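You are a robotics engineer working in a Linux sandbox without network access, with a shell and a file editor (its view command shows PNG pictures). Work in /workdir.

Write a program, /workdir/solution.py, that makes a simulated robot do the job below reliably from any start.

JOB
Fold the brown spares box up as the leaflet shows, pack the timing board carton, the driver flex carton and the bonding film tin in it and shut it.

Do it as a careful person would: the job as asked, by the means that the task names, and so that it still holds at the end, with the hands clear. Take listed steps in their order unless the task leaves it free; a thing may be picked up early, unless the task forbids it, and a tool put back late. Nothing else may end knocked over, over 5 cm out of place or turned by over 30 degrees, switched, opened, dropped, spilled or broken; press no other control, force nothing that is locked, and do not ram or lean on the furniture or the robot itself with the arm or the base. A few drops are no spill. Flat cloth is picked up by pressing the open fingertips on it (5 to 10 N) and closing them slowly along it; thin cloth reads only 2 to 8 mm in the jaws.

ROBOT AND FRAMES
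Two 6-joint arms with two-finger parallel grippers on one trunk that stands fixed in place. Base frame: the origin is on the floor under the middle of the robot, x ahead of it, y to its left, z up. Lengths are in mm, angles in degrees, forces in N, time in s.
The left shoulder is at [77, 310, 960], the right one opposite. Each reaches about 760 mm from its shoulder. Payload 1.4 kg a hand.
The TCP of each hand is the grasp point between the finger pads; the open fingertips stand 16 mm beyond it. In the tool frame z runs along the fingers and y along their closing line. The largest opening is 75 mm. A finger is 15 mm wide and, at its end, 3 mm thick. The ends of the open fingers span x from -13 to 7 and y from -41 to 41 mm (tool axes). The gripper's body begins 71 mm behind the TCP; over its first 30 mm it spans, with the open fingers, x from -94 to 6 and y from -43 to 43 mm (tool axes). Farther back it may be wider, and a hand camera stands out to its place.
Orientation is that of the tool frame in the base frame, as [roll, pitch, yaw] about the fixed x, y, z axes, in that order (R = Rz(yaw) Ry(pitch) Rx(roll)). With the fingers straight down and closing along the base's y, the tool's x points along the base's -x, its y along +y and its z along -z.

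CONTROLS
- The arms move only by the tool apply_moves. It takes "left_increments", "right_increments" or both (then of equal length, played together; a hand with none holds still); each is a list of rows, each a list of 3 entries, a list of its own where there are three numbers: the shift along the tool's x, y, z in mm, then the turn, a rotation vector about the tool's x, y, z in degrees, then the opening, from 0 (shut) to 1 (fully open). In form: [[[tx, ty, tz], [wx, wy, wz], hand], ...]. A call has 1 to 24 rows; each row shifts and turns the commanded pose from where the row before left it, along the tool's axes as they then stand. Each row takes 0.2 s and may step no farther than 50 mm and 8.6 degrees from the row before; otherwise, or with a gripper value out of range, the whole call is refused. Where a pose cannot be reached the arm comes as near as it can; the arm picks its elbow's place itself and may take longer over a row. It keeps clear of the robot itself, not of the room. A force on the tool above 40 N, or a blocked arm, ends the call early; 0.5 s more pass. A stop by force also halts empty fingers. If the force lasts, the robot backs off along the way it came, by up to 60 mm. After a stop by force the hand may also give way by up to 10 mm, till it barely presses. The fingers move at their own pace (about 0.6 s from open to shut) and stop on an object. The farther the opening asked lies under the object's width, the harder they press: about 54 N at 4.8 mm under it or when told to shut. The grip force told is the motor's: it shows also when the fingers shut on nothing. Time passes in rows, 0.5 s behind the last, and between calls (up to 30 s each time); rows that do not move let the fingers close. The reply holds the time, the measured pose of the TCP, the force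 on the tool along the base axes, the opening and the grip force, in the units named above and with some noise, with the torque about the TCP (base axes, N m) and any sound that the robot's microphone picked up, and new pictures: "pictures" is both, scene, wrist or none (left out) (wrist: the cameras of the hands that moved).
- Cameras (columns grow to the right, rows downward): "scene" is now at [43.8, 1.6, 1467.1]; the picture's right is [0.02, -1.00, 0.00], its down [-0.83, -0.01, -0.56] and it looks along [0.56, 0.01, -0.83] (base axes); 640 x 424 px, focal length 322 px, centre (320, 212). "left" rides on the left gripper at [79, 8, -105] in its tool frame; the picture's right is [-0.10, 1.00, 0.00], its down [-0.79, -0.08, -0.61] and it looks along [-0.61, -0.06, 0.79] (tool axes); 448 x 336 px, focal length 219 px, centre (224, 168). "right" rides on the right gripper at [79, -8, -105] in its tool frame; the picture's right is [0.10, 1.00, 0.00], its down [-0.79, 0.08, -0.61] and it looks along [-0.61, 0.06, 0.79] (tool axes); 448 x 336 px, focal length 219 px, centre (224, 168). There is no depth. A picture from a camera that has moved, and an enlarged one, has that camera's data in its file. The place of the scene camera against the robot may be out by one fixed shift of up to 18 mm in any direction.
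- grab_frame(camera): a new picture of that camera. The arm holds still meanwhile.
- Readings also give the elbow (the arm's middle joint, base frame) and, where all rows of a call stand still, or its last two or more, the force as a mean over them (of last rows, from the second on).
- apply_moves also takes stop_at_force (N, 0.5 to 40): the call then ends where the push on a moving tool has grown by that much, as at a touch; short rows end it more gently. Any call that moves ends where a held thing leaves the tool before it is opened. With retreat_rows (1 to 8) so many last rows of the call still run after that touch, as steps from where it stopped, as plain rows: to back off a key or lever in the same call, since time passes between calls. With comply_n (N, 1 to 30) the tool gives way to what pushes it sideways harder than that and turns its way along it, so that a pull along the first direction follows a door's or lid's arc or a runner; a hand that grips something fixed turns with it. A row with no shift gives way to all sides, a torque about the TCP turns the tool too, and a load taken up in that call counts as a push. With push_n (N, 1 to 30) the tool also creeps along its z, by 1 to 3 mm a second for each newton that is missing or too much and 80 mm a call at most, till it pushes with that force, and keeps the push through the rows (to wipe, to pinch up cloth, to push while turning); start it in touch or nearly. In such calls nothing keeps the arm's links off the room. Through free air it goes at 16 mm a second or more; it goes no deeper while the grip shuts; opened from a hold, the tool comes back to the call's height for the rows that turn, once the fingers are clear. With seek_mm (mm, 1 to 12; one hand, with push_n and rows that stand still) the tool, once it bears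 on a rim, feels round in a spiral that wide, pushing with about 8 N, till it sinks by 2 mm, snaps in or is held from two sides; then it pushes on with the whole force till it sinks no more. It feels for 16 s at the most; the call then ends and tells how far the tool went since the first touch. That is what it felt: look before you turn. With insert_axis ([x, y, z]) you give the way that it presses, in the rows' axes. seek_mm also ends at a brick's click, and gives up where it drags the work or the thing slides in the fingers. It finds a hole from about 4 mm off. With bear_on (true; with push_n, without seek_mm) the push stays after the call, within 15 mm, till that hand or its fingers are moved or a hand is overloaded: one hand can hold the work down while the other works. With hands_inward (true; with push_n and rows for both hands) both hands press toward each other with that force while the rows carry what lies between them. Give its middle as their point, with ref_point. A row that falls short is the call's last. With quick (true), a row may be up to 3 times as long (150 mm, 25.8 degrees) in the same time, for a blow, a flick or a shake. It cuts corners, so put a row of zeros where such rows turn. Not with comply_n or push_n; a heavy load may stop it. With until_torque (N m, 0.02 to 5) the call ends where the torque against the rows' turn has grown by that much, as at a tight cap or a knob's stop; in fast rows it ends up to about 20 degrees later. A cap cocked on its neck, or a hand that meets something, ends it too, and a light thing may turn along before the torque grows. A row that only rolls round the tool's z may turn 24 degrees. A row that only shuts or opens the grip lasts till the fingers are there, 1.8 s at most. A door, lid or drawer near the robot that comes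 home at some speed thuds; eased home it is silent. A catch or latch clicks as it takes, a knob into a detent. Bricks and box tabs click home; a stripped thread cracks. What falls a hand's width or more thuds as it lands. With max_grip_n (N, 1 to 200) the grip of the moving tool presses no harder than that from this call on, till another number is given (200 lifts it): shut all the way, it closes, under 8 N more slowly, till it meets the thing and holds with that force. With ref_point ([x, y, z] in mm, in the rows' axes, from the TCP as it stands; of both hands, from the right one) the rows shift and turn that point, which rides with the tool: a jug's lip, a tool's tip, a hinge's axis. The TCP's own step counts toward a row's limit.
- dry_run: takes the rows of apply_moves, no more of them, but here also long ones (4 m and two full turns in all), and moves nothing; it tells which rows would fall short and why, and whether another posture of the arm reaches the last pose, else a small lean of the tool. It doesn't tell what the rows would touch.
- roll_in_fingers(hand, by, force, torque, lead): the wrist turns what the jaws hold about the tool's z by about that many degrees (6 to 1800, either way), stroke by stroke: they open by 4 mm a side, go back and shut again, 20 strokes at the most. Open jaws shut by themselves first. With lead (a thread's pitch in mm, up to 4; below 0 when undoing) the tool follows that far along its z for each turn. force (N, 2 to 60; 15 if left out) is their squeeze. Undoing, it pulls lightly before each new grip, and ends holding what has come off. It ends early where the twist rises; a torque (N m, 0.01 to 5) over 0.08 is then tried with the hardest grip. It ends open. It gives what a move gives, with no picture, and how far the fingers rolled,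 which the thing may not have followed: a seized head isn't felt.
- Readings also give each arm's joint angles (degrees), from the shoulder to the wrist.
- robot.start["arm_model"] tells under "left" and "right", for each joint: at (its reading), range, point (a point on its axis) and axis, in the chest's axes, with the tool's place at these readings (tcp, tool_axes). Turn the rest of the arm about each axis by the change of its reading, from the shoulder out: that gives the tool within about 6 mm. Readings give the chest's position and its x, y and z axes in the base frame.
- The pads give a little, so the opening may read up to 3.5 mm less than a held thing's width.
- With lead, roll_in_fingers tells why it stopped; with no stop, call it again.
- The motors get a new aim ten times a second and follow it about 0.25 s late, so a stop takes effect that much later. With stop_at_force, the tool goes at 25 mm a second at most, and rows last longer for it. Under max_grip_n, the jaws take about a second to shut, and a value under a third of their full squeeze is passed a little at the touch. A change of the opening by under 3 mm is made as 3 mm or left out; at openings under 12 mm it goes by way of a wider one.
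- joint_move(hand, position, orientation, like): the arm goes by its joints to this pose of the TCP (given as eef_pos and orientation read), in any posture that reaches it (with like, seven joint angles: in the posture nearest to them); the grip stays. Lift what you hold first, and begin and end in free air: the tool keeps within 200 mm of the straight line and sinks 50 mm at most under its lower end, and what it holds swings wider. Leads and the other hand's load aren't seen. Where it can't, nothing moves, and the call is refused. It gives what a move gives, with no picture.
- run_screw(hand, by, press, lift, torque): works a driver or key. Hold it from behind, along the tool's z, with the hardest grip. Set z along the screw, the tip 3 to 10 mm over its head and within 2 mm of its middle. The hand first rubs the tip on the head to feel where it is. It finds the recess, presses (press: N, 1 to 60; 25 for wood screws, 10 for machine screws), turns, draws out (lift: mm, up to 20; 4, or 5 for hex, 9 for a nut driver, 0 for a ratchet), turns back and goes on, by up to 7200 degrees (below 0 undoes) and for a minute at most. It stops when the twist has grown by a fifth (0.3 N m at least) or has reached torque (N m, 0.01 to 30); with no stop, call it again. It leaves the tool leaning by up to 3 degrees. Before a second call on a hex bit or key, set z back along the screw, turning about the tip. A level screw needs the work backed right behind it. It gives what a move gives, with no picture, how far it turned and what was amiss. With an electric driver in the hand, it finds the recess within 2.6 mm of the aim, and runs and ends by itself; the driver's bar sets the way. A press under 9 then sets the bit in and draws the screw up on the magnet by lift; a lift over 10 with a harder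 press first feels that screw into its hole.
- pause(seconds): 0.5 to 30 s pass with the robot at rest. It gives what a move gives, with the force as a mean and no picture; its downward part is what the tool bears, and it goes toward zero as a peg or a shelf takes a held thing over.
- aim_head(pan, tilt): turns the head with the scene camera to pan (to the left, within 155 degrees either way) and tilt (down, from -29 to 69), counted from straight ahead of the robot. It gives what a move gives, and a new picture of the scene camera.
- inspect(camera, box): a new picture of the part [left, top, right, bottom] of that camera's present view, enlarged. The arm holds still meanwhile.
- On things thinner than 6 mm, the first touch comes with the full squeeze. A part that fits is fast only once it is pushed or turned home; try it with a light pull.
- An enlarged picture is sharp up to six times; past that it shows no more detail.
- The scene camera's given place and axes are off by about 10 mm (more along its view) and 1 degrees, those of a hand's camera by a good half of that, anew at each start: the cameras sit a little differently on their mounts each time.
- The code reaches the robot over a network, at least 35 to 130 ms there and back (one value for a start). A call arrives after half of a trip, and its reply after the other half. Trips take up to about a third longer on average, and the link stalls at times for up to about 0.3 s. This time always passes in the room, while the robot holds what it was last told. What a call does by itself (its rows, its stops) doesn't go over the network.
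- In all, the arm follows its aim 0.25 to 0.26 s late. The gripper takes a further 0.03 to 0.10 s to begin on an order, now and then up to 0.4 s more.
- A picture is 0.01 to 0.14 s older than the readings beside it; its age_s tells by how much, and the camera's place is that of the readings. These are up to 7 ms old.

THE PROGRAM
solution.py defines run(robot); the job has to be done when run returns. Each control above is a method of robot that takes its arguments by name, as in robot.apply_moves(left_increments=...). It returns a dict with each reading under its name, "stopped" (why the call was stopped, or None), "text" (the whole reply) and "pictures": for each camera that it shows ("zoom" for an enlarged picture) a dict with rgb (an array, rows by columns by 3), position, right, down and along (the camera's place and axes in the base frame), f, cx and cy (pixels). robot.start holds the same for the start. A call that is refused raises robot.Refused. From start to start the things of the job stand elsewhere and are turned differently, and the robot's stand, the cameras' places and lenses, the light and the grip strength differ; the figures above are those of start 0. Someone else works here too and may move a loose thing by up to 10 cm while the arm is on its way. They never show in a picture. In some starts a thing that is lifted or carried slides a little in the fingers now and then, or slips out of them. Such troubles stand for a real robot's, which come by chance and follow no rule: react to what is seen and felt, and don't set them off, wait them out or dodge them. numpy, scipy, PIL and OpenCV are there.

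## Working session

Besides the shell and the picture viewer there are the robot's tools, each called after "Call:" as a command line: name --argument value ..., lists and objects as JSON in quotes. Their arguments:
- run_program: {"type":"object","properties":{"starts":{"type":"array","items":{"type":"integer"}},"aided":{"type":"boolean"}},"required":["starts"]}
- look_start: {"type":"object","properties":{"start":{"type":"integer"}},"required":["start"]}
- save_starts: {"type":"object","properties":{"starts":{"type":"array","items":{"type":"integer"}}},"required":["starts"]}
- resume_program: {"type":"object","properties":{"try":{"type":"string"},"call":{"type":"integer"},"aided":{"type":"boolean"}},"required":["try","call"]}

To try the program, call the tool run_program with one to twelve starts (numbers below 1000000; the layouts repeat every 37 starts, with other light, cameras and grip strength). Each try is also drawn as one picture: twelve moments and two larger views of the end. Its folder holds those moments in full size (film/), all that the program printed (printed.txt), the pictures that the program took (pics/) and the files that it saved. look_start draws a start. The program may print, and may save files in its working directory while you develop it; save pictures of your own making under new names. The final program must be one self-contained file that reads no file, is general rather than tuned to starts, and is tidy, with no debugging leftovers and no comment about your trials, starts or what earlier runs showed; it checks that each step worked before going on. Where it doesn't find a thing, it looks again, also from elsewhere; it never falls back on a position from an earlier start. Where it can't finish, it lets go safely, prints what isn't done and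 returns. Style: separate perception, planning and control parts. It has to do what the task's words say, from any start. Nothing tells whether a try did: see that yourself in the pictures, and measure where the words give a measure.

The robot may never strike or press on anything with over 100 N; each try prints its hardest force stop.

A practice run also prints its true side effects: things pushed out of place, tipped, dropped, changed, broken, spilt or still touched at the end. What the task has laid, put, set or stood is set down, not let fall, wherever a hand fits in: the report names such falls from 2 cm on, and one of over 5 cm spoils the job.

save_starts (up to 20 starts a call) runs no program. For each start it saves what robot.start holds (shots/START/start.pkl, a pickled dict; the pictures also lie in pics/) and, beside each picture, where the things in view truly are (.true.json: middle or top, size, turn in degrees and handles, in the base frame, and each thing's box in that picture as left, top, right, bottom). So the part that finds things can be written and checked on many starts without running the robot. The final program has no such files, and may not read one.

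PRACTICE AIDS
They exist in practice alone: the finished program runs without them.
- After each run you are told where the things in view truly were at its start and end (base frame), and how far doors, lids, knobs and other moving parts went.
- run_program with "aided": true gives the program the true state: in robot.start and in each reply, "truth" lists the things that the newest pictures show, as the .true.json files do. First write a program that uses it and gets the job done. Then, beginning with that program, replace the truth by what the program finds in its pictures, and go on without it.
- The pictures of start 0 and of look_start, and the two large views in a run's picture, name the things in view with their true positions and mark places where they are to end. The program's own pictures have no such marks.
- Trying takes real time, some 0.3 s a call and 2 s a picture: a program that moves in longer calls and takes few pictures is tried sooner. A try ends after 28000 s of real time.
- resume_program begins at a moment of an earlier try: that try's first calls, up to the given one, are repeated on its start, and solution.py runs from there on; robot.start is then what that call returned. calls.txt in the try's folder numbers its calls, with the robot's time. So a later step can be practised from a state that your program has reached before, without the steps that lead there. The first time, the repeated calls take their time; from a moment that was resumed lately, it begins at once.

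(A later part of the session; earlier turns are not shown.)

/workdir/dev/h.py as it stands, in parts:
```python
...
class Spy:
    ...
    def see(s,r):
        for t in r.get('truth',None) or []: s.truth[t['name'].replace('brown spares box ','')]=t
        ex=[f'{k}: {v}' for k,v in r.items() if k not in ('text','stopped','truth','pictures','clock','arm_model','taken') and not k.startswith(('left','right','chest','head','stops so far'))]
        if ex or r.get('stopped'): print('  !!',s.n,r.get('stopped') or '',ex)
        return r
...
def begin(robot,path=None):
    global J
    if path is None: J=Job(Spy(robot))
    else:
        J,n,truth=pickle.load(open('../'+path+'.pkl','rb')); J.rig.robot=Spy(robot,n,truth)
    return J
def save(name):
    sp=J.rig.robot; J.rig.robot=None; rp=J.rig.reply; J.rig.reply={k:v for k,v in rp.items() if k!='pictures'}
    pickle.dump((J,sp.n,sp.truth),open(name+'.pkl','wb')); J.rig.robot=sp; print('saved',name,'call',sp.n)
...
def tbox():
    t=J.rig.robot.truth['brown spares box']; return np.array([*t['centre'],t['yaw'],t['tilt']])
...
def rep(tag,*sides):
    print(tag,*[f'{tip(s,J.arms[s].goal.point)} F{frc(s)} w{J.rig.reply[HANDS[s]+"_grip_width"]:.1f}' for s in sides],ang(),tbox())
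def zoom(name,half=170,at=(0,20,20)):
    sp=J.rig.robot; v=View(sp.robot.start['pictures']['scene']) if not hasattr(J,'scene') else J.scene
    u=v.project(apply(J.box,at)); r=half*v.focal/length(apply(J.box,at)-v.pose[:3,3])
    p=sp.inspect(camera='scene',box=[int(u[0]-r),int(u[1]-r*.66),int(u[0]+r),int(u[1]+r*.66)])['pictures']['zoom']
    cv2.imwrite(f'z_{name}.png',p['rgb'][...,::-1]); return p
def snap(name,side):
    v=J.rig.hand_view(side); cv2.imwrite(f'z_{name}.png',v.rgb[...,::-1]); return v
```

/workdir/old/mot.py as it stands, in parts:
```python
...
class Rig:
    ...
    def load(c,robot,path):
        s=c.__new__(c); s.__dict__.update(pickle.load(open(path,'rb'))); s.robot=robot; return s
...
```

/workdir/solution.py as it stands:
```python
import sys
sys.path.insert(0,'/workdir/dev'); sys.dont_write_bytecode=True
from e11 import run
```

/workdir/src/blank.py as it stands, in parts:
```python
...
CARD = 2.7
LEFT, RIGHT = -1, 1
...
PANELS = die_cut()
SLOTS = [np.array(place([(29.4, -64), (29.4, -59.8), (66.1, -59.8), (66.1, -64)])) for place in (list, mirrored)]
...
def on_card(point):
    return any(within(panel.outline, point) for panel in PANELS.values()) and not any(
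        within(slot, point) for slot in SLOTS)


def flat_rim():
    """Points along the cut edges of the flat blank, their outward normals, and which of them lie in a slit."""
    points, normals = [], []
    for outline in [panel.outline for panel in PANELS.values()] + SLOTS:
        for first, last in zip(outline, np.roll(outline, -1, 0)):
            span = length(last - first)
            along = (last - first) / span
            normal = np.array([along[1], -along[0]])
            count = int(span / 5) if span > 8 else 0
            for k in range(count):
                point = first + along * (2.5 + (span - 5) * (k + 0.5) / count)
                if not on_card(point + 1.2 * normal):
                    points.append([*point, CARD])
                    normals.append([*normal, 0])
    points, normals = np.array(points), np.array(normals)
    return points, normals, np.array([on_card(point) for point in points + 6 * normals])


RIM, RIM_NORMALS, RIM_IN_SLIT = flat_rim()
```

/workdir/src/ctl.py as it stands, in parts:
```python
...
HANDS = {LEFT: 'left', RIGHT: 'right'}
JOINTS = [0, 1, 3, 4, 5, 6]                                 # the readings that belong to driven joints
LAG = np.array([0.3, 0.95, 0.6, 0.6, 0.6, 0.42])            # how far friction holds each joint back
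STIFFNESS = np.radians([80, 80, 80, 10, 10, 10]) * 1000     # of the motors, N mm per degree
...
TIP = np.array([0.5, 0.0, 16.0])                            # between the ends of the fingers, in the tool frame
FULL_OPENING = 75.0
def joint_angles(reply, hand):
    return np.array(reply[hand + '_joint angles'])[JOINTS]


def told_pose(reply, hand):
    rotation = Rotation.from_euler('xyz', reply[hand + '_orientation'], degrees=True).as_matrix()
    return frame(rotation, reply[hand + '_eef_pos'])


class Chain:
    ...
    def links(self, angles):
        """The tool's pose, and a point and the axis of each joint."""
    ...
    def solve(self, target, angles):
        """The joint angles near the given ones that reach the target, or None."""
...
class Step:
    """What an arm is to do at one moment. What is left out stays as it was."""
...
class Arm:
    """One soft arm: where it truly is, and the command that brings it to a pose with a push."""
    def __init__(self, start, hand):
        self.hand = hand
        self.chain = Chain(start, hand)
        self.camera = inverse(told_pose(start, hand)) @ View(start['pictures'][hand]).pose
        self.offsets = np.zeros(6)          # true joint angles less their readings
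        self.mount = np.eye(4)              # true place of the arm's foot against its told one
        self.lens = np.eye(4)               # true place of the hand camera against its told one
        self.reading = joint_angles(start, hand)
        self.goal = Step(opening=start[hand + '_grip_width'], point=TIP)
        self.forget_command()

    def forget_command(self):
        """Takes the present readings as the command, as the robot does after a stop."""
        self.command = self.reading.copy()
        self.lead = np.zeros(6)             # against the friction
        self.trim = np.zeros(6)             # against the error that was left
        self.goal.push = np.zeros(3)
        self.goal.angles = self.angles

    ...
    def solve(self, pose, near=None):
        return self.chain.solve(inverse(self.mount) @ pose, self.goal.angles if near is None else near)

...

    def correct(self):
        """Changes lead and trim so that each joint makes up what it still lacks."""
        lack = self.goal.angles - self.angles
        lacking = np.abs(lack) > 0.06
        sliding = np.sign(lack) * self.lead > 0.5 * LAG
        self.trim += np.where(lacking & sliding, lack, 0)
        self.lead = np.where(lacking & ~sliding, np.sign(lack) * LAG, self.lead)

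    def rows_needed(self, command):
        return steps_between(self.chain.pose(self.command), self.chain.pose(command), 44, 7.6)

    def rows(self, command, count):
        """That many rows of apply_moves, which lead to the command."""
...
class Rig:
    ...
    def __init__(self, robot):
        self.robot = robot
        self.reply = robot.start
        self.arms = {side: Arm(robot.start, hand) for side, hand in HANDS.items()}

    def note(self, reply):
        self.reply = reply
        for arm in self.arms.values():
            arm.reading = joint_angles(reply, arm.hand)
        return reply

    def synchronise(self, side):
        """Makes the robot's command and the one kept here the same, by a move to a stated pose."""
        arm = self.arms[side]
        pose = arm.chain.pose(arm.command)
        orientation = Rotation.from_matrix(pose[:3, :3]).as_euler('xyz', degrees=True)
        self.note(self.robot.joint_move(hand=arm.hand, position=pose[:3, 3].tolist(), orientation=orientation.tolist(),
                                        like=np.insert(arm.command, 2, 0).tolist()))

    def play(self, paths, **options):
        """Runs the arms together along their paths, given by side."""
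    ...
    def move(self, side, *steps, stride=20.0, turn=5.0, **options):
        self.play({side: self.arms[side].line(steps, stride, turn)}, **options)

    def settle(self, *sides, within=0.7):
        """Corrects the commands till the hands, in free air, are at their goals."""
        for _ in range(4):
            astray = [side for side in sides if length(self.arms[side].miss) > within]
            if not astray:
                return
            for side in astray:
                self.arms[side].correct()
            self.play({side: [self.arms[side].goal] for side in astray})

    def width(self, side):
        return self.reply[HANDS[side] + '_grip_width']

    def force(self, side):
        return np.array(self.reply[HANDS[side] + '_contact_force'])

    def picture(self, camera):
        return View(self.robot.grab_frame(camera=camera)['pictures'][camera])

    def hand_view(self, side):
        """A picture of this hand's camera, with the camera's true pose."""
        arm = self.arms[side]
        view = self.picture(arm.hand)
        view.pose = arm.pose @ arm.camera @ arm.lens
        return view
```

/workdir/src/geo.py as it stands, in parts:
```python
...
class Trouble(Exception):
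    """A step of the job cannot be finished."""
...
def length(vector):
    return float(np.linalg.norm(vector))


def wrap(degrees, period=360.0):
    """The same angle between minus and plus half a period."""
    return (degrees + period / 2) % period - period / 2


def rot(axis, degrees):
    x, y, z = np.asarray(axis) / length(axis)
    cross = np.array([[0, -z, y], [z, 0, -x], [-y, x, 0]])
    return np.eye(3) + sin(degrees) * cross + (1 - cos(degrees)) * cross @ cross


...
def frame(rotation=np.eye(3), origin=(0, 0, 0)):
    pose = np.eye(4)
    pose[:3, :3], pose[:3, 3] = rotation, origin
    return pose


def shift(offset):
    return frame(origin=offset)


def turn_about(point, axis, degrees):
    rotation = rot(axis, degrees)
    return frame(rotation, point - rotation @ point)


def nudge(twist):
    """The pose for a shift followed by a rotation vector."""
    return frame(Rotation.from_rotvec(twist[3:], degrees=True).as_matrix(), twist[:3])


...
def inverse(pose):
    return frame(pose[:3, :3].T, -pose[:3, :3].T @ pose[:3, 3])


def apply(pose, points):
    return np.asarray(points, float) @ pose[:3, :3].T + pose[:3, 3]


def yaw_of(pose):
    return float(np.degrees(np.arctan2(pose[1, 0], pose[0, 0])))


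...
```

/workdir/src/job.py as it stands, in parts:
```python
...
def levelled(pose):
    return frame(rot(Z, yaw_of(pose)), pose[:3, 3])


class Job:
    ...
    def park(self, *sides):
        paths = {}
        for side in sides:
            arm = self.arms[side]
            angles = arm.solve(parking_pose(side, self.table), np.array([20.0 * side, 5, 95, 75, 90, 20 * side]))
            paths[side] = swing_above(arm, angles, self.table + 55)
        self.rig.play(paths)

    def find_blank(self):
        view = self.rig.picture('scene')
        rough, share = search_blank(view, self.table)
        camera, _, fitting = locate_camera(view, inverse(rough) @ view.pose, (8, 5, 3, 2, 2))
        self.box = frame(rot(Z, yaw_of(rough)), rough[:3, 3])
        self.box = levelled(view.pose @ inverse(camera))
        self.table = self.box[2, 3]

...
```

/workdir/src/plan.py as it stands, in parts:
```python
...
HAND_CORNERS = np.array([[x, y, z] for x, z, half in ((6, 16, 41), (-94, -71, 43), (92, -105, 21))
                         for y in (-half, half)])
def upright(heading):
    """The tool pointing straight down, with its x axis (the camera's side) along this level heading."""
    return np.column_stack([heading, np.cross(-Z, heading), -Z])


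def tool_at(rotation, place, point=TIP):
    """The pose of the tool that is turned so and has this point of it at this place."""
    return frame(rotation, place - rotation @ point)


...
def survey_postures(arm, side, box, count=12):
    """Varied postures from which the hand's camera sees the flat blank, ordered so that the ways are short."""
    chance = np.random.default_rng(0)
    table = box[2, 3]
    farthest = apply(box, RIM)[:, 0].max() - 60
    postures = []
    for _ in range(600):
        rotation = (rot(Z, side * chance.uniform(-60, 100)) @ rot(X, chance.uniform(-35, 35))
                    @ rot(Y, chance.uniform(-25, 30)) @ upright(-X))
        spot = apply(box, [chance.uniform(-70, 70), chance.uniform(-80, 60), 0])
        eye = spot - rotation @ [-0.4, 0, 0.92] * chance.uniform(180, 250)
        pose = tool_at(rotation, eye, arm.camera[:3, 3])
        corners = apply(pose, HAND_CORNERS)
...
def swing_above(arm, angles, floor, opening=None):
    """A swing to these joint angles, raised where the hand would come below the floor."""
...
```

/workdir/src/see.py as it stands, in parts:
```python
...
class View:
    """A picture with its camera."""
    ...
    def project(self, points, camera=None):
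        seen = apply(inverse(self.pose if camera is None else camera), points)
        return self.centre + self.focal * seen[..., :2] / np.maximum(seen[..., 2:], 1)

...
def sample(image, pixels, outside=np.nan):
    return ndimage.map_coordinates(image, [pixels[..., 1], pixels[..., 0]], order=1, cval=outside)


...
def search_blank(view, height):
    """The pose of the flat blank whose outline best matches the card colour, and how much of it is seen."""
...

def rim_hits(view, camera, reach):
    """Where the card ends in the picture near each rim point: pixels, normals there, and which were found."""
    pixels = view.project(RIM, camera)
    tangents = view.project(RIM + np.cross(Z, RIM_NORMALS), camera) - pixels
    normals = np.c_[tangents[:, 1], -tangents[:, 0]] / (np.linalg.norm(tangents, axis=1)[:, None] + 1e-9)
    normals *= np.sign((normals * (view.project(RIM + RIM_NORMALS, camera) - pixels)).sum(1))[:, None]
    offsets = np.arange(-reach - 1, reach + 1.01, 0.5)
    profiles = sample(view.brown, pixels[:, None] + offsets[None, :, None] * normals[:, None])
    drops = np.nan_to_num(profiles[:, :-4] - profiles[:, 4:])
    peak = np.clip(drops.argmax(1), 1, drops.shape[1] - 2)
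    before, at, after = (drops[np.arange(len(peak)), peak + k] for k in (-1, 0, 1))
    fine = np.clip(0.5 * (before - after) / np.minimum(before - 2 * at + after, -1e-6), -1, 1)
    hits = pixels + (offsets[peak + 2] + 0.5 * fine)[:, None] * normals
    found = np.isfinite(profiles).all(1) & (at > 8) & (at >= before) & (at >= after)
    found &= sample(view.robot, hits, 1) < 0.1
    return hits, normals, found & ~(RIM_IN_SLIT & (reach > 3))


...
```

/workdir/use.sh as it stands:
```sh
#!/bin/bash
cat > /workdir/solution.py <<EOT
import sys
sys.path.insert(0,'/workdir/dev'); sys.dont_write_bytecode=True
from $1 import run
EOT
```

```bash
cd /workdir; cat runs/019_start12/d.txt; sed -n 55,66p runs/018_start12/calls.txt
```

```text
  0.00   0.05  -0.99   0.90   0.31   0.33  -0.41  -0.05   0.99  -0.90  -0.31  -0.33   0.41  -1.80   0.80   0.00
  0.25   0.15  -0.39   0.90   0.41   0.33  -0.31  -0.03   0.64  -0.65  -0.16  -0.08   0.56  -1.30   0.50   1.20
  0.50   0.15  -0.19   0.90   0.31   0.43   0.09   0.10   0.69  -0.40   0.19   0.07   0.41  -0.60   0.00   0.20
  0.75   0.15  -0.09   0.90   0.41   0.43   0.39   0.22   0.84  -0.15   0.34   0.32   0.36   0.40  -0.10   1.30
  1.00   0.35   0.11   0.90   0.61   0.63   0.39   0.15   0.89   0.10   0.39   0.37   0.61   1.10   0.50   0.20
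  1.25   0.45   0.31   1.30   0.61   0.63   0.89   0.17   0.94  -0.05   0.64   0.62   0.36   0.50  -0.40  -0.10
  1.50   0.65   0.51   1.60   0.81   1.03   0.99   0.10   0.99  -0.10   0.69   0.47   0.51   1.80  -1.20   0.80
  1.75   0.65   0.81   1.70   1.11   1.33   1.39   0.22   0.94   0.05   0.64   0.42   0.36  -1.70   0.10   0.80
  2.00   0.85   1.11   1.80   1.51   1.73   1.89   0.15   0.89   0.20   0.49   0.27   0.11   0.30  -0.30   0.20
  1.75   0.85   1.21   1.70   1.71   1.63   1.79   0.02   0.54   0.05   0.04   0.12  -0.04  -1.90   1.70  -0.90
  1.50   0.75   1.11   1.80   1.51   1.63   1.69  -0.00   0.39  -0.30  -0.01  -0.13  -0.19   0.20  -0.10  -0.30
  1.25   0.55   1.11   1.60   1.51   1.53   1.49   0.07   0.14  -0.35  -0.26  -0.28  -0.24  -1.30   0.30  -0.60
  1.00   0.45   1.11   1.60   1.01   1.33   1.19   0.05  -0.11  -0.60  -0.01  -0.33  -0.19   1.50  -0.60  -1.00
  0.75   0.45   1.11   1.40   0.71   1.43   1.19  -0.08  -0.36  -0.65   0.04  -0.68  -0.44  -0.30  -0.20  -0.20
  0.50   0.55   1.11   1.30   0.71   1.33   0.89  -0.30  -0.61  -0.80  -0.21  -0.83  -0.39   0.20   0.00  -1.30
  0.25   0.35   1.11   0.80   0.61   0.93   0.59  -0.23  -0.86  -0.55  -0.36  -0.68  -0.34  -1.40   1.30  -0.70
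  0.00   0.25   1.01   0.40   0.11   0.63   0.29  -0.25  -1.01  -0.40  -0.11  -0.63  -0.29  -0.20  -1.00  -0.80
 -0.25   0.05   0.81   0.30  -0.09   0.23   0.29  -0.18  -1.06  -0.55  -0.16  -0.48  -0.54  -1.00   0.90  -1.30
 -0.50  -0.05   0.71  -0.30  -0.29  -0.07  -0.01  -0.20  -1.21  -0.20  -0.21  -0.43  -0.49   0.90   0.80   0.00
 -0.75  -0.05   0.31  -0.50  -0.49  -0.07  -0.41  -0.33  -1.06  -0.25  -0.26  -0.68  -0.34   0.40  -0.30   0.40
 -1.00  -0.15   0.01  -0.60  -0.79  -0.07  -0.61  -0.35  -1.01  -0.40  -0.21  -0.93  -0.39  -0.70  -1.10  -0.60
 -1.25  -0.35  -0.19  -0.90  -0.79  -0.57  -0.61  -0.28  -1.06  -0.35  -0.46  -0.68  -0.64  -0.30  -0.40   0.00
 -1.50  -0.45  -0.29  -1.50  -0.99  -0.87  -1.11  -0.30  -1.21   0.00  -0.51  -0.63  -0.39   2.30  -1.60  -1.10
 -1.75  -0.55  -0.49  -1.50  -1.19  -0.97  -1.41  -0.33  -1.26  -0.25  -0.56  -0.78  -0.34   0.00   0.80  -0.70
 -2.00  -0.65  -0.99  -1.70  -1.79  -1.37  -1.61  -0.35  -1.01  -0.30  -0.21  -0.63  -0.39   0.60  -0.30  -0.60
 -1.75  -0.75  -0.99  -1.70  -1.79  -1.37  -1.61  -0.13  -0.76  -0.05   0.04  -0.38  -0.14  -2.30   0.20  -0.20
 -1.50  -0.55  -0.99  -1.70  -1.79  -1.27  -1.61  -0.20  -0.51   0.20   0.29  -0.23   0.11   0.00   0.40  -0.20
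 -1.25  -0.55  -1.09  -1.00  -1.79  -1.27  -1.51  -0.08  -0.16  -0.25   0.54   0.02   0.26   2.10  -1.40   0.40
 -1.00  -0.45  -0.99  -0.80  -1.49  -1.17  -1.31  -0.05  -0.01  -0.20   0.49   0.17   0.31  -1.10  -0.20   0.30
 -0.75  -0.35  -0.99  -0.60  -1.09  -1.27  -1.11  -0.03   0.24  -0.15   0.34   0.52   0.36  -2.10   0.40  -0.40
 -0.50  -0.35  -0.99  -0.50  -1.09  -0.87  -0.61   0.10   0.49   0.00   0.59   0.37   0.11   0.70  -1.20  -0.40
 -0.25  -0.35  -0.99  -0.30  -0.89  -0.77  -0.71   0.22   0.74   0.05   0.64   0.52   0.46   0.60  -0.30   0.20
  0.00  -0.15  -0.99  -0.00  -0.59  -0.37  -0.31   0.15   0.99   0.00   0.59   0.37   0.31   0.90  -0.10   0.80
  0.25  -0.05  -0.49  -0.00  -0.19  -0.17  -0.01   0.17   0.74   0.25   0.44   0.42   0.26   1.00  -1.30   0.20
  0.50   0.05  -0.29   0.70   0.11  -0.07   0.29   0.20   0.79  -0.20   0.39   0.57   0.21  -1.60   2.20   0.20
  0.75   0.25  -0.09   0.80   0.21   0.03   0.39   0.12   0.84  -0.05   0.54   0.72   0.36   0.90   0.70   0.00
  1.00   0.35   0.21   0.80   0.61   0.43   0.69   0.15   0.79   0.20   0.39   0.57   0.31  -0.90   0.10   0.60
  1.00   0.45   0.21   0.80   0.61   0.53   0.69   0.05   0.79   0.20   0.39   0.47   0.31  -0.50   0.10   0.90
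  1.00   0.45   0.21   0.80   0.61   0.53   0.69   0.05   0.79   0.20   0.39   0.47   0.31  -0.60   0.10   0.50
  1.00   0.45   0.21   0.80   0.61   0.53   0.69   0.05   0.79   0.20   0.39   0.47   0.31  -1.10  -0.60   0.20
 -1.00  -0.05   0.11  -0.20  -0.49  -0.57  -0.31  -0.45  -1.11  -0.80  -0.51  -0.43  -0.69   0.50  -1.50  -0.70
 -1.00  -0.05   0.11  -0.20  -0.49  -0.57  -0.31  -0.45  -1.11  -0.80  -0.51  -0.43  -0.69  -0.10   0.00  -0.50
 -1.00  -0.05   0.11  -0.20  -0.49  -0.57  -0.31  -0.45  -1.11  -0.80  -0.51  -0.43  -0.69  -0.20  -0.50  -0.30
  2.00   0.75   0.91   2.00   1.51   1.53   1.49   0.25   1.09   0.00   0.49   0.47   0.51  -2.00   1.80   0.40
  2.00   0.75   1.01   2.00   1.61   1.63   1.49   0.25   0.99   0.00   0.39   0.37   0.51  -1.60   0.20  -0.40
  2.00   0.75   1.01   2.00   1.61   1.63   1.49   0.25   0.99   0.00   0.39   0.37   0.51  -1.30   0.20   0.10
55 80.5 s grab_frame
56 84.6 s apply_moves
57 88.1 s apply_moves
58 89.9 s apply_moves
59 90.7 s apply_moves
60 91.5 s apply_moves
61 92.3 s apply_moves
62 93.1 s apply_moves
63 95.5 s apply_moves
64 96.4 s apply_moves
```

```bash
cd /workdir/runs/018_start12; cat > /workdir/dev/t8.py <<'E'
import sys; sys.path.insert(0,'/workdir/dev')
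from h import *
np.set_printoptions(precision=2)
for p in sys.argv[1:]:
    J,n,t=pickle.load(open(f'../{p}/cal.pkl','rb'))
    for s in (-1,1):
        a=J.arms[s]; S=J.sightings[s]; print(p,s)
        E=np.array([c-r for r,c,*_ in S])[1:]; D=np.diff([r for r,*_ in S],axis=0)
        for k in range(6): print(k+1,np.sort(E[D[:,k]>2,k]),np.sort(E[D[:,k]<-2,k]))
E
python3 /workdir/dev/t8.py 018_start12; cat pics/$(ls pics | grep left.json | tail -1)
```

```text
018_start12 -1
1 [0.05 0.07 0.31 0.31 0.35 0.36] [-0.27 -0.24 -0.18 -0.17 -0.06]
2 [0.77 0.85 0.89 0.96 0.97 1.68] [-1.09 -0.91 -0.79 -0.67]
3 [0.11 0.24 0.52 0.77] [-2.3  -1.07 -0.86 -0.83 -0.83 -0.75 -0.36]
4 [0.3  0.5  0.71 0.73 0.74 0.9  1.28] [-0.73 -0.66 -0.25 -0.21]
5 [0.33 0.39 0.41 0.64 0.71 0.73 0.76] [-0.81 -0.67 -0.65 -0.48]
6 [0.23 0.39 0.42 0.53 0.77 0.91] [-0.65 -0.36 -0.27]
018_start12 1
1 [-0.    0.03  0.07  0.09  0.23] [-0.3  -0.29 -0.28 -0.26 -0.2  -0.19]
2 [0.65 0.89 1.19 1.3 ] [-1.39 -1.37 -1.12 -0.99 -0.93 -0.79 -0.78]
3 [-0.01  0.03  0.14  0.46  0.47  0.76  0.84] [-1.53 -1.05 -0.12]
4 [-0.18  0.44  0.45  0.74  1.18] [-0.8  -0.53 -0.48 -0.37 -0.08 -0.02]
5 [0.33 0.38 0.56 0.66 0.77 0.78] [-0.76 -0.74 -0.61 -0.57 -0.33]
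6 [0.26 0.32 0.39 0.44 0.45 0.5 ] [-0.85 -0.56 -0.5  -0.44]
{"position": [264.6, -71.5, 912.9], "right": [-0.775, 0.6243, -0.0975], "down": [0.2457, 0.44, 0.8637], "along": [0.5822, 0.6455, -0.4944], "f": 219.3, "cx": 224.0, "cy": 168.0, "age_s": 0.052}
```

```bash
cd /workdir/src
python3 - <<'E'
s=open('ctl.py').read()
s=s.replace("LAG = np.array([0.3, 0.95, 0.6, 0.6, 0.6, 0.42])  ","LAG = np.array([0.22, 0.95, 0.45, 0.5, 0.57, 0.42])")
s=s.replace('''        self.reading = joint_angles(start, hand)
        self.goal''','''        self.read(start)
        self.goal''')
s=s.replace('''    def forget_command(self):''','''    def read(self, reply):
        """Takes the joint angles from the told pose, which is given more finely than they are."""
        coarse = joint_angles(reply, self.hand)
        fine = self.chain.solve(told_pose(reply, self.hand), coarse)
        self.reading = coarse if fine is None or np.abs(fine - coarse).max() > 0.3 else fine

    def forget_command(self):''')
s=s.replace("arm.reading = joint_angles(reply, arm.hand)","arm.read(reply)")
i=s.index("    def correct(self)"); k=s.index("    def rows_needed")
s=s[:i]+'''    def correct(self):
        """Changes lead and trim so that the joints make up what they still lack."""
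        lack = self.goal.angles - self.angles
        pose, points, axes = self.chain.links(self.angles)
        levers = np.linalg.norm(np.cross(axes, apply(pose, self.goal.point) - points), axis=1)
        lacking = np.abs(np.radians(lack)) * levers > 0.5
        sliding = np.sign(lack) * self.lead > 0.5 * LAG
        self.trim += np.where(lacking & sliding, 0.8 * lack, 0)
        self.trim[lacking & ~sliding] = 0
        self.lead = np.where(lacking & ~sliding, np.sign(lack) * LAG * 0.7, self.lead)

'''+s[k:]
s=s.replace("within=0.7","within=1.2")
open('ctl.py','w').write(s)
E
cd ../dev; cat > e10.py <<'E'
from h import *
def run(robot):
    j=begin(robot,'018_start12/cal'); g=j.rig
    B=j.box; Rb=B[:3,:3]; s=LEFT; a=j.arms[s]; delta=24
    place=np.array([s*(86.5-delta),0,CARD])
    def st(tilt,w,F,dz=0,bias=0):
        pt=np.array([.5,s*w/2,16]); return Step(B@tool_at(rot(Y,-s*tilt)@upright(-Y),place+Z*dz,pt),None,-Z*F,pt-[0,s*bias,0])
    g.play({s:swing_above(a,a.solve(st(-2,75,0,60).pose),j.table+50,75)})
    g.move(s,st(-2,75,0,7),stride=10); print(a.miss)
    for k in range(3): a.correct(); g.play({s:[a.goal]}); print(a.miss,a.goal.angles-a.angles)
    g.move(s,st(-2,75,4,0,30),st(-2,75,21,0,8),stride=3); rep('21',s)
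    g.move(s,Step(opening=58),max_grip_n=13); rep('sq',s); delta=g.width(s)-45.2; place[0]=s*(86.5-delta)
    g.move(s,st(8,delta+45,21),turn=3); rep('8',s)
    g.move(s,st(16,delta+43,21),turn=3); rep('16',s)
    g.move(s,st(26,60,21),turn=3); rep('up',s); save('up')
    for th,tau in ((60,30),(80,35),(100,40),(120,45),(135,47),(145,55)):
        w=delta*cos(tau)+45.2*cos(th-tau)+1.35*sin(th-tau)-1.35*sin(tau)
        x=st(tau,w,14); x.opening=w
        g.move(s,x,turn=3,max_grip_n=20); rep((th,round(w)),s)
    zoom('over');snap('over',s)
    for k in range(3):
        x=st(45,66,14); x.opening=66; g.move(s,x,turn=2); rep('open',s)
        x=st(55,w,14); x.opening=w; g.move(s,x,turn=2); rep('again',s)
    save('b')
E
cd ..; ./use.sh e10
```

```text
(no output)
```

Call:
resume_program --try "runs/018_start12" --call 56 --aided true

```text
start 12: the program crashed; ended at 108 s after 13 calls; force stops 0; side effects: spares is still touched; picture: runs/020_start12/film.png
truly, at the start (base frame, mm): brown spares box middle [407.0, 56.0, 741.0], turned -94.0 degrees; timing board carton middle [461.0, 271.0, 749.0], turned -92.0 degrees; brown spares box inside top [408.0, 56.0, 743.0], turned -94.0 degrees; driver flex carton middle [341.0, -255.0, 749.0], turned -70.0 degrees; bonding film tin middle [511.0, -257.0, 749.0], turned -98.0 degrees; brown spares box front wall middle [315.0, 63.0, 741.0], turned to -0.0 degrees (shut 90.0, open 0.0); brown spares box wall top middle [289.0, 65.0, 741.0], turned to -0.0 degrees (shut 90.0, open 0.0); brown spares box inner wall middle [264.0, 66.0, 741.0], turned to 0.0 degrees (shut 90.0, open 0.0); brown spares box left front ear middle [321.0, 172.0, 741.0], turned to -0.0 degrees (shut 90.0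, open 0.0); brown spares box left side middle [415.0, 165.0, 741.0], turned to 0.0 degrees (shut 90.0, open 0.0); brown spares box right front ear middle [304.0, -46.0, 741.0], turned to -0.0 degrees (shut 90.0, open 0.0); brown spares box right side middle [398.0, -53.0, 741.0], turned to 0.0 degrees (shut 90.0, open 0.0); brown spares box back wall middle [498.0, 49.0, 741.0], turned to -0.0 degrees (shut 90.0, open 0.0); brown spares box left back ear middle [506.0, 158.0, 741.0], turned to 0.0 degrees (shut 90.0, open 0.0); brown spares box right back ear middle [489.0, -60.0, 741.0], turned to 0.0 degrees (shut 90.0, open 0.0); brown spares box lid middle [584.0, 43.0, 741.0], turned to 0.0 degrees (shut 90.0, open 0.0)
truly, at the end (base frame, mm): brown spares box middle [407.0, 59.0, 741.0], turned -94.0 degrees; timing board carton middle [461.0, 271.0, 749.0], turned -92.0 degrees; brown spares box inside top [409.0, 58.0, 743.0], turned -94.0 degrees; driver flex carton middle [341.0, -255.0, 749.0], turned -70.0 degrees; bonding film tin middle [511.0, -257.0, 749.0], turned -98.0 degrees; brown spares box left side middle [415.0, 166.0, 748.0], turned to 17.5 degrees (shut 90.0, open 0.0); brown spares box left front ear middle [321.0, 173.0, 748.0], turned to 0.0 degrees (shut 90.0, open 0.0); brown spares box back wall middle [499.0, 51.0, 742.0], turned to 0.1 degrees (shut 90.0, open 0.0); brown spares box front wall middle [315.0, 66.0, 742.0], turned to 0.1 degrees (shut 90.0, open 0.0); brown spares box wall top middle [290.0, 68.0, 742.0], turned to -0.0 degrees (shut 90.0, open 0.0); brown spares box inner wall middle [264.0, 70.0, 742.0], turned to -0.0 degrees (shut 90.0, open 0.0); brown spares box right side middle [399.0, -50.0, 742.0],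 turned to 0.0 degrees (shut 90.0, open 0.0); brown spares box left lid wing middle [595.0, 143.0, 742.0], turned to 0.0 degrees (shut 90.0, open 0.0); brown spares box lid middle [585.0, 45.0, 742.0], turned to -0.1 degrees (shut 90.0, open 0.0); brown spares box right back ear middle [489.0, -57.0, 742.0], turned to 0.1 degrees (shut 90.0, open 0.0); brown spares box right front ear middle [305.0, -43.0, 742.0], turned to 0.0 degrees (shut 90.0, open 0.0)
truly, parts that move: brown spares box front wall turns from 90 (shut) to 0 (open) degrees: -0 at the start, -0 to 0.1 on the way, 0.1 at the end; brown spares box wall top turns from 90 (shut) to 0 (open) degrees: -0 at the start, -0 to -0 on the way, -0 at the end; brown spares box inner wall turns from 90 (shut) to 0 (open) degrees: 0 at the start, 0 to 0 on the way, -0 at the end; brown spares box left front ear turns from 90 (shut) to 0 (open) degrees: -0 at the start, -0 to -0 on the way, 0 at the end; brown spares box left side turns from 90 (shut) to 0 (open) degrees: 0 at the start, 0 to 42.2 on the way, 17.5 at the end; brown spares box right front ear turns from 90 (shut) to 0 (open) degrees: -0 at the start, -0 to -0 on the way, 0 at the end; brown spares box right side turns from 90 (shut) to 0 (open) degrees: 0 at the start, 0 to 0 on the way, 0 at the end; brown spares box back wall turns from 90 (shut) to 0 (open) degrees: -0 at the start, -0 to 0.1 on the way, 0.1 at the end
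[-2.  -1.8 -1. ]
[-3.4 -0.9 -2.8] [-0.3 -0.2 -0.4  0.2  0.  -0.2]
[-1.  -0.5 -0. ] [ 0.  -0.1  0.1 -0.2  0.3 -0.3]
[ 2.6  0.3 -0.5] [ 0.1 -0.1  0.2  0.3 -0.3 -0.3]
21 [-71.2   3.8   3.1] F[ -0.3   0.9 -24.8] w75.0  [407.  56. 741. -94.   0.]
sq [-69.9   3.7   3.1] F[ -0.6   0.8 -24.8] w67.5  [407.  58. 741. -94.   0.]
8 [-65.    3.    3.5] F[  1.4   0.1 -24.7] w66.6 Lside=15 [407.  58. 741. -94.   0.]
16 [-66.    2.8   3.6] F[  1.6   0.9 -22.4] w65.1 Lside=28 [407.  58. 741. -94.   0.]
up [-68.    1.8   4.1] F[  0.1  -0.4 -20.6] w59.1 Lside=42 [407.  57. 741. -94.   0.]
saved up call 66
(60, 58) [-68.3   1.3   3.2] F[  1.4   1.  -15.4] w57.3 Lside=18 [407.  57. 741. -94.   0.]
(80, 50) [-69.3   1.5   3.5] F[  2.4   1.1 -13.4] w50.1 Lside=18 [407.  58. 741. -94.   0.]
(100, 40) [-69.8   1.8   3.5] F[  1.5   2.1 -15.1] w38.4 Lside=18 [407.  59. 741. -94.   0.]
Traceback (most recent call last):
  File "/workdir/dev/e10.py", line 19, in run
    g.move(s,x,turn=3,max_grip_n=20); rep((th,round(w)),s)
    ~~~~~~^^^^^^^^^^^^^^^^^^^^^^^^^^
  File "/workdir/src/ctl.py", line 273, in move
    self.play({side: self.arms[side].line(steps, stride, turn)}, **options)
                     ~~~~~~~~~~~~~~~~~~~~^^^^^^^^^^^^^^^^^^^^^
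  File "/workdir/src/ctl.py", line 167, in line
    raise Trouble(f'the {self.hand} hand cannot reach {end[:3, 3].round()}')
geo.Trouble: the left hand cannot reach [427. 121. 773.]
```

```bash
cd /workdir/runs/018_start12; cat > /workdir/dev/t9.py <<'E'
import sys; sys.path.insert(0,'/workdir/dev')
from h import *
np.set_printoptions(precision=0)
J,n,t=pickle.load(open('cal.pkl','rb'))
s=LEFT
for hand in (LEFT,RIGHT):
  a=J.arms[hand]; a.mount=np.eye(4)
  for hd in (-Y,Y):
    for xc in (340,410,480):
        B=frame(rot(Z,-90),[xc,0,740]); out=[]
        q=a.goal.angles
        for tau in (0,25,45,55):
            w=70-tau; pt=np.array([.5,s*w/2*(-hd[1]),16])
            T=B@tool_at(rot(Y,-s*tau)@upright(hd),np.array([s*62,0,3.]),pt)
            r=a.solve(T,q)
            if r is None:
                for j6 in (-100,100):
                    r=a.solve(T,np.r_[q[:5],j6]) if r is None else r
            out.append(r); q=q if r is None else r
        print(HANDS[hand],hd[1],xc,*out)
E
python3 /workdir/dev/t9.py
```

```text
left -1.0 340 [ 32.  40. 104.  36.  90.  32.] [ 42.  56.  76.  65. 108.  45.] None None
left -1.0 410 [27. 51. 83. 46. 90. 27.] [ 37.  70.  48.  78. 110.  39.] None None
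left -1.0 480 [24. 67. 52. 61. 90. 24.] None None None
left 1.0 340 None None [  57.   66.   69.   85.  113. -115.] None
left 1.0 410 None None None None
left 1.0 480 None None None None
right -1.0 340 [51. 69. 47. 64. 90. 51.] [43. 49. 91. 23. 72. 46.] [ 37.  46. 109.  -6.  55.  47.] [ 34.  49. 115. -23.  47.  49.]
right -1.0 410 None [38. 60. 68. 36. 70. 41.] [32. 55. 89.  8. 53. 41.] [29. 57. 95. -7. 44. 44.]
right -1.0 480 None None [28. 68. 61. 26. 51. 36.] [25. 68. 69. 11. 42. 39.]
right 1.0 340 None None None None
right 1.0 410 None None None None
right 1.0 480 None None None None
```

```bash
cd /workdir/src
python3 - <<'E'
s=open('blank.py').read()
i=s.index('def flat_rim')
s=s[:i]+'''class Rim:
    """Points along edges of the box, in its frame, with the way that leads off the card at each."""

    def __init__(self, points, tangents, normals, narrow):
        self.points, self.tangents, self.normals = np.array(points), np.array(tangents), np.array(normals)
        self.narrow = np.array(narrow)      # more card follows close behind these


def flat_rim(names):
    """The cut edges of these panels as they lie flat."""
    outlines = [PANELS[name].outline for name in names] + (SLOTS if 'base' in names else [])
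    samples = []
    for outline in outlines:
        for first, last in zip(outline, np.roll(outline, -1, 0)):
            span = length(last - first)
            along = np.r_[last - first, 0] / span
            normal = np.cross(along, Z)
            count = int(span / 5) if span > 8 else 0
            for k in range(count):
                point = np.r_[first, CARD] + along * (2.5 + (span - 5) * (k + 0.5) / count)
                if not on_card(point + 1.2 * normal):
                    samples.append((point, along, normal, on_card(point + 6 * normal)))
    return Rim(*zip(*samples))


LID_PANELS = ['back', 'lid', 'flap', ('wing', LEFT), ('wing', RIGHT)]
BLANK_RIM = flat_rim(PANELS)
SPINE_RIM = flat_rim(['base', 'front', 'top', 'inner'] + LID_PANELS)
LID_RIM = flat_rim(LID_PANELS)
'''
open('blank.py','w').write(s)
s=open('see.py').read()
i=s.index('def rim_hits')
s=s[:i]+'''def rim_hits(view, rim, camera, reach):
    """Where the card ends in the picture near each rim point: pixels, normals there, and which were found."""
    pixels = view.project(rim.points, camera)
    tangents = view.project(rim.points + rim.tangents, camera) - pixels
    normals = np.c_[tangents[:, 1], -tangents[:, 0]] / (np.linalg.norm(tangents, axis=1)[:, None] + 1e-9)
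    normals *= np.sign((normals * (view.project(rim.points + rim.normals, camera) - pixels)).sum(1))[:, None]
    offsets = np.arange(-reach - 1, reach + 1.01, 0.5)
    profiles = sample(view.brown, pixels[:, None] + offsets[None, :, None] * normals[:, None])
    drops = np.nan_to_num(profiles[:, :-4] - profiles[:, 4:])
    peak = np.clip(drops.argmax(1), 1, drops.shape[1] - 2)
    before, at, after = (drops[np.arange(len(peak)), peak + k] for k in (-1, 0, 1))
    fine = np.clip(0.5 * (before - after) / np.minimum(before - 2 * at + after, -1e-6), -1, 1)
    hits = pixels + (offsets[peak + 2] + 0.5 * fine)[:, None] * normals
    found = np.isfinite(profiles).all(1) & (at > 8) & (at >= before) & (at >= after)
    found &= sample(view.robot, hits, 1) < 0.1
    return hits, normals, found & ~(rim.narrow & (reach > 3))


def fit_rim(view, rim, camera, move, damping, reaches):
    """Moves the camera, given in the box frame, till the rim lies on the card's edges in the picture.

    Returns the camera's pose, the covariance of the move's numbers, and how many points fit.
    """
    for reach in reaches:
        hits, normals, found = rim_hits(view, rim, camera, reach)
        if found.sum() < 15:
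            return camera, None, 0

        def misses(change):
            return ((view.project(rim.points[found], move(camera, change)) - hits[found]) * normals[found]).sum(1)

        change = np.zeros(len(damping))
        for turn in range(8):
            miss = misses(change)
            slopes = np.array([(misses(change + step) - miss) / 1e-3 for step in np.eye(len(change)) * 1e-3]).T
            weights = 1 / (1 + (miss / max(0.3, 0.5 * reach * 0.7 ** turn)) ** 2) ** 2
            information = slopes.T @ (slopes * weights[:, None]) + np.diag(damping) * (0.001 if reach < 7 else 0.03)
            change -= np.linalg.solve(information, slopes.T @ (weights * miss))
        fitting = int((np.abs(misses(change)) < 1).sum())
        camera = move(camera, change)
    return camera, np.linalg.inv(information), fitting


def locate_camera(view, box, reaches=(30, 20, 12, 8, 5, 3, 2, 2)):
    """The true pose of the camera from the flat blank in its picture, its covariance, and how many points fit."""
    camera, covariance, fitting = fit_rim(view, BLANK_RIM, inverse(box) @ view.pose,
                                          lambda pose, twist: pose @ nudge(twist), [1, 1, 1, 9, 9, 9], reaches)
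    return box @ camera, covariance, fitting


def locate_box(view, box, rim, reaches=(20, 12, 8, 5, 3, 2, 2)):
    """The pose of the box on the table, near a guess, and the share of the rim that fits."""
    def slide(pose, change):
        return frame(rot(Z, change[2]), [*change[:2], 0]) @ pose

    camera, _, fitting = fit_rim(view, rim, inverse(box) @ view.pose, slide, [1, 1, 4], reaches)
    return view.pose @ inverse(camera), fitting / len(rim.points)
'''
open('see.py','w').write(s)
s=open('plan.py').read()
s=s.replace("apply(box, RIM)","apply(box, BLANK_RIM.points)")
s+='''

def ease(arm, poses, near=None):
    """How far the joints stay from their limits and the arm from being stretched along these poses; and the first posture."""
    margin, first = np.inf, None
    for pose in poses:
        near = arm.solve(pose, near)
        if near is None:
            return -np.inf, None
        first = near if first is None else first
        margin = min(margin, (near - arm.chain.low).min(), (arm.chain.high - near).min(), near[2] - 30)
    return margin, first


def pressing(heading, lean):
    """The tool with its camera towards this heading and its top leaning that way too."""
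    return rot(np.cross(Z, heading), lean) @ upright(heading)


def drag_stroke(arms, box, target):
    """The easiest way to slide the blank under one hand's fingertips: the side and the hand's poses."""
    turn = wrap(yaw_of(target) - yaw_of(box))
    boxes = [frame(rot(Z, yaw_of(box) + turn * part), box[:3, 3] * (1 - part) + target[:3, 3] * part)
             for part in np.linspace(0, 1, 5)]
    options = []
    for side, arm in arms.items():
        for place in ([0, 30, CARD], [0, -20, CARD], [0, 90, CARD]):
            towards_foot = arm.chain.points[0] - apply(boxes[2], place)
            heading = boxes[2][:3, :3].T @ (towards_foot * [1, 1, 0]) / length(towards_foot[:2])
            poses = [each @ tool_at(pressing(heading, 15), np.array(place)) for each in boxes]
            margin = ease(arm, poses)[0]
            options.append((min(margin, 25) - 0.1 * abs(place[1] - 50), side, poses))
    return max(options, key=lambda option: option[0])[1:]
'''
open('plan.py','w').write(s)
s=open('ctl.py').read()
s=s.replace('''        self.arms = {side: Arm(robot.start, hand) for side, hand in HANDS.items()}
''','''        self.arms = {side: Arm(robot.start, hand) for side, hand in HANDS.items()}
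        self.head = None                    # the latest wide view of the scene camera
        self.head_error = np.eye(4)         # true pose of that camera against its told one
''')
s+='''
    def scene_view(self):
        self.head = self.picture('scene')
        self.head.pose = self.head_error @ self.head.pose
        return self.head

    def close_view(self, points):
        """An enlarged picture of the scene camera that shows these points."""
        pixels = self.head.project(points)
        size = np.array(self.head.rgb.shape[1::-1], float)
        middle = (pixels.min(0) + pixels.max(0)) / 2
        half = size / 2 * min(1.0, (np.ptp(pixels, axis=0) / size).max() * 1.15)
        middle = np.clip(middle, half, size - half)
        box = [int(round(edge)) for edge in (*(middle - half), *(middle + half))]
        view = View(self.robot.inspect(camera='scene', box=box)['pictures']['zoom'])
        view.pose = self.head.pose
        return view
'''
open('ctl.py','w').write(s)
s=open('job.py').read()
i=s.index('    def find_blank')
s=s[:i]+'''    def go(self, side, pose, opening=None):
        """Swings a hand through free air to a pose."""
        arm = self.arms[side]
        angles = arm.solve(pose)
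        if angles is None:
            raise Trouble(f'the {arm.hand} hand cannot reach {pose[:3, 3].round()}')
        self.rig.play({side: swing_above(arm, angles, min(apply(pose, HAND_CORNERS)[:, 2].min(), self.table + 60), opening)})

    def find_blank(self):
        view = self.rig.scene_view()
        rough, share = search_blank(view, self.table)
        camera, _, fitting = locate_camera(view, rough, (8, 5, 3, 2, 2))
        seen = view.pose @ inverse(camera) @ rough
        close = self.rig.close_view(apply(seen, BLANK_RIM.points))
        camera, _, fitting = locate_camera(close, seen, (8, 5, 3, 2, 2))
        seen = view.pose @ inverse(camera) @ seen
        self.box = levelled(seen)
        self.table = self.box[2, 3]
        self.rig.head_error = self.box @ inverse(seen)
        view.pose = self.rig.head_error @ view.pose

    def find_again(self, rim):
        view = self.rig.close_view(apply(self.box, np.vstack([rim.points + 15 * rim.normals])))
        self.box, share = locate_box(view, self.box, rim)
        return share

    def calibrate(self, side):
        arm = self.arms[side]
        for k, angles in enumerate(survey_postures(arm, side, self.box)):
            path = swing_above(arm, angles, self.table + 45)
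            self.rig.play({side: path + path[-1:]})
            camera, covariance, fitting = locate_camera(self.rig.hand_view(side), self.box)
            if fitting > 90:
                self.sightings[side].append((arm.reading, arm.command, camera, covariance))
                if k in (0, 2):
                    arm.calibrate(self.sightings[side])
        print(arm.calibrate(self.sightings[side]))

    def drag(self, target):
        side, poses = drag_stroke(self.arms, self.box, target)
        arm = self.arms[side]
        self.go(side, shift(Z * 40) @ poses[0], FULL_OPENING)
        self.rig.move(side, Step(shift(Z * 5) @ poses[0]), Step(poses[0], push=-Z * 8, point=TIP), stride=10)
        held = inverse(arm.pose) @ self.box
        self.rig.move(side, *[Step(pose) for pose in poses[1:]], stride=10, turn=3)
        self.box = levelled(arm.pose @ held)
        self.box[2, 3] = self.table
        self.rig.move(side, Step(push=np.zeros(3)), Step(shift(Z * 50) @ poses[-1]))
        self.park(side)
'''
open('job.py','w').write(s)
E
cd ../dev; sed -i 's/^def zoom.*/def zoom(name,half=170,at=(0,20,20)):/' h.py
python3 - <<'E'
s=open('h.py').read()
i=s.index('def zoom'); k=s.index('def snap')
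s=s[:i]+'''def zoom(name,half=130,at=(0,0,20)):
    v=J.rig.close_view(apply(J.box,np.array(at)+np.array([[-half,0,0],[half,0,0]]))); cv2.imwrite(f'z_{name}.png',v.rgb[...,::-1]); keep(name,v); return v
def keep(name,v): pickle.dump((v,J.box,dict(J.rig.robot.truth),[a.pose for a in J.arms.values()]),open(f'v_{name}.pkl','wb'))
'''+s[k:]
s=s.replace("v.rgb[...,::-1]); return v\n","v.rgb[...,::-1]); keep(name,v); return v\n")
s=s.replace("'stops so far'))]","'stops so far')) and 'of its own' not in k]")
open('h.py','w').write(s)
E
cat > e9.py <<'E'
from h import *
def run(robot):
    j=begin(robot); t=time.time(); g=j.rig
    j.park(LEFT,RIGHT); g.synchronise(LEFT); g.synchronise(RIGHT); j.find_blank(); print(j.box[:3,3],yaw_of(j.box),tbox())
    for s in (LEFT,RIGHT):
        j.calibrate(s); j.park(s)
    save('cal')
    j.drag(frame(rot(Z,-90),[395,0,j.table])); print(j.box[:3,3],yaw_of(j.box)); print(j.find_again(BLANK_RIM),j.box[:3,3],yaw_of(j.box),tbox())
    save('std')
E
cd ..; ./use.sh e9
```

```text
(no output)
```

Call:
run_program --starts '[12]' --aided true

```text
start 12: the program ran to its end; ended at 98 s after 62 calls; force stops 0; side effects: none; picture: runs/021_start12/film.png
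truly, at the start (base frame, mm): brown spares box middle [407.0, 56.0, 741.0], turned -94.0 degrees; timing board carton middle [461.0, 271.0, 749.0], turned -92.0 degrees; brown spares box inside top [408.0, 56.0, 743.0], turned -94.0 degrees; driver flex carton middle [341.0, -255.0, 749.0], turned -70.0 degrees; bonding film tin middle [511.0, -257.0, 749.0], turned -98.0 degrees; brown spares box front wall middle [315.0, 63.0, 741.0], turned to -0.0 degrees (shut 90.0, open 0.0); brown spares box wall top middle [289.0, 65.0, 741.0], turned to -0.0 degrees (shut 90.0, open 0.0); brown spares box inner wall middle [264.0, 66.0, 741.0], turned to 0.0 degrees (shut 90.0, open 0.0); brown spares box left front ear middle [321.0, 172.0, 741.0], turned to -0.0 degrees (shut 90.0, open 0.0); brown spares box left side middle [415.0, 165.0, 741.0], turned to 0.0 degrees (shut 90.0, open 0.0); brown spares box right front ear middle [304.0, -46.0, 741.0], turned to -0.0 degrees (shut 90.0, open 0.0); brown spares box right side middle [398.0, -53.0, 741.0], turned to 0.0 degrees (shut 90.0, open 0.0); brown spares box back wall middle [498.0, 49.0, 741.0], turned to -0.0 degrees (shut 90.0, open 0.0); brown spares box left back ear middle [506.0, 158.0, 741.0], turned to 0.0 degrees (shut 90.0, open 0.0); brown spares box right back ear middle [489.0, -60.0, 741.0], turned to 0.0 degrees (shut 90.0, open 0.0); brown spares box lid middle [584.0, 43.0, 741.0], turned to 0.0 degrees (shut 90.0, open 0.0)
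truly, at the end (base frame, mm): brown spares box middle [394.0, 22.0, 742.0], turned -92.0 degrees; timing board carton middle [461.0, 271.0, 749.0], turned -92.0 degrees; brown spares box inside top [396.0, 22.0, 743.0], turned -92.0 degrees; driver flex carton middle [341.0, -255.0, 749.0], turned -70.0 degrees; bonding film tin middle [511.0, -257.0, 749.0], turned -98.0 degrees; brown spares box left front ear middle [304.0, 134.0, 742.0], turned to -0.0 degrees (shut 90.0, open 0.0); brown spares box left side middle [398.0, 131.0, 742.0], turned to 0.2 degrees (shut 90.0, open 0.0); brown spares box right front ear middle [296.0, -83.0, 742.0], turned to -0.0 degrees (shut 90.0, open 0.0); brown spares box right side middle [390.0, -87.0, 742.0], turned to 0.2 degrees (shut 90.0, open 0.0)
truly, parts that move: brown spares box front wall turns from 90 (shut) to 0 (open) degrees: -0 at the start, -0 to 0.1 on the way, 0 at the end; brown spares box wall top turns from 90 (shut) to 0 (open) degrees: -0 at the start, -0 to -0 on the way, -0 at the end; brown spares box inner wall turns from 90 (shut) to 0 (open) degrees: 0 at the start, 0 to 0 on the way, -0 at the end; brown spares box left front ear turns from 90 (shut) to 0 (open) degrees: -0 at the start, -0 to -0 on the way, -0 at the end; brown spares box left side turns from 90 (shut) to 0 (open) degrees: 0 at the start, 0 to 0.2 on the way, 0.2 at the end; brown spares box right front ear turns from 90 (shut) to 0 (open) degrees: -0 at the start, -0 to -0 on the way, -0 at the end; brown spares box right side turns from 90 (shut) to 0 (open) degrees: 0 at the start, 0 to 0.2 on the way, 0.2 at the end; brown spares box back wall turns from 90 (shut) to 0 (open) degrees: -0 at the start, -0 to -0 on the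 way, 0 at the end
[421.5  58.6 749.7] -95.00572834911091 [407.  56. 741. -94.   0.]
0.567769681286026
0.6029310790847853
saved cal call 56
[406.1  26.2 749.7] -88.83238098963596
0.9400544959128065 [408.7  24.7 749.7] -92.92035448058668 [394.  22. 742. -92.   0.]
saved std call 62
```

```bash
cd /workdir/dev; cat > e10.py <<'E'
from h import *
def run(robot):
    j=begin(robot,'021_start12/std'); g=j.rig; s=LEFT; a=j.arms[s]
    B=j.box; P=B@tool_at(pressing(-Y,0),np.array([0,30,CARD]))
    j.go(s,shift(Z*40)@P,75); g.move(s,Step(shift(Z*5)@P),stride=10); c=apply(P,TIP)
    def r(t): print(t,apply(a.pose,TIP)-c,round(yaw_of(a.pose),1),-g.force(s),np.array(g.reply['left_moment']),tbox())
    np.set_printoptions(precision=2)
    for N,lean in ((5,0),(15,0),(8,20)):
        P=B@tool_at(pressing(-Y,lean),np.array([0,30,CARD]))
        g.move(s,Step(P,push=-Z*N),stride=3); r(('press',N))
        for t in (10,20,0):
            g.move(s,Step(turn_about(c,Z,t)@P),turn=3); r(t)
        for d in (-1,1):
            g.move(s,Step(shift(Y*(d-1)*20)@P,push=-Z*N+Y*d*.5*N),stride=5); r(('y',(d-1)*20))
E
cd ..; ./use.sh e10
```

```text
(no output)
```

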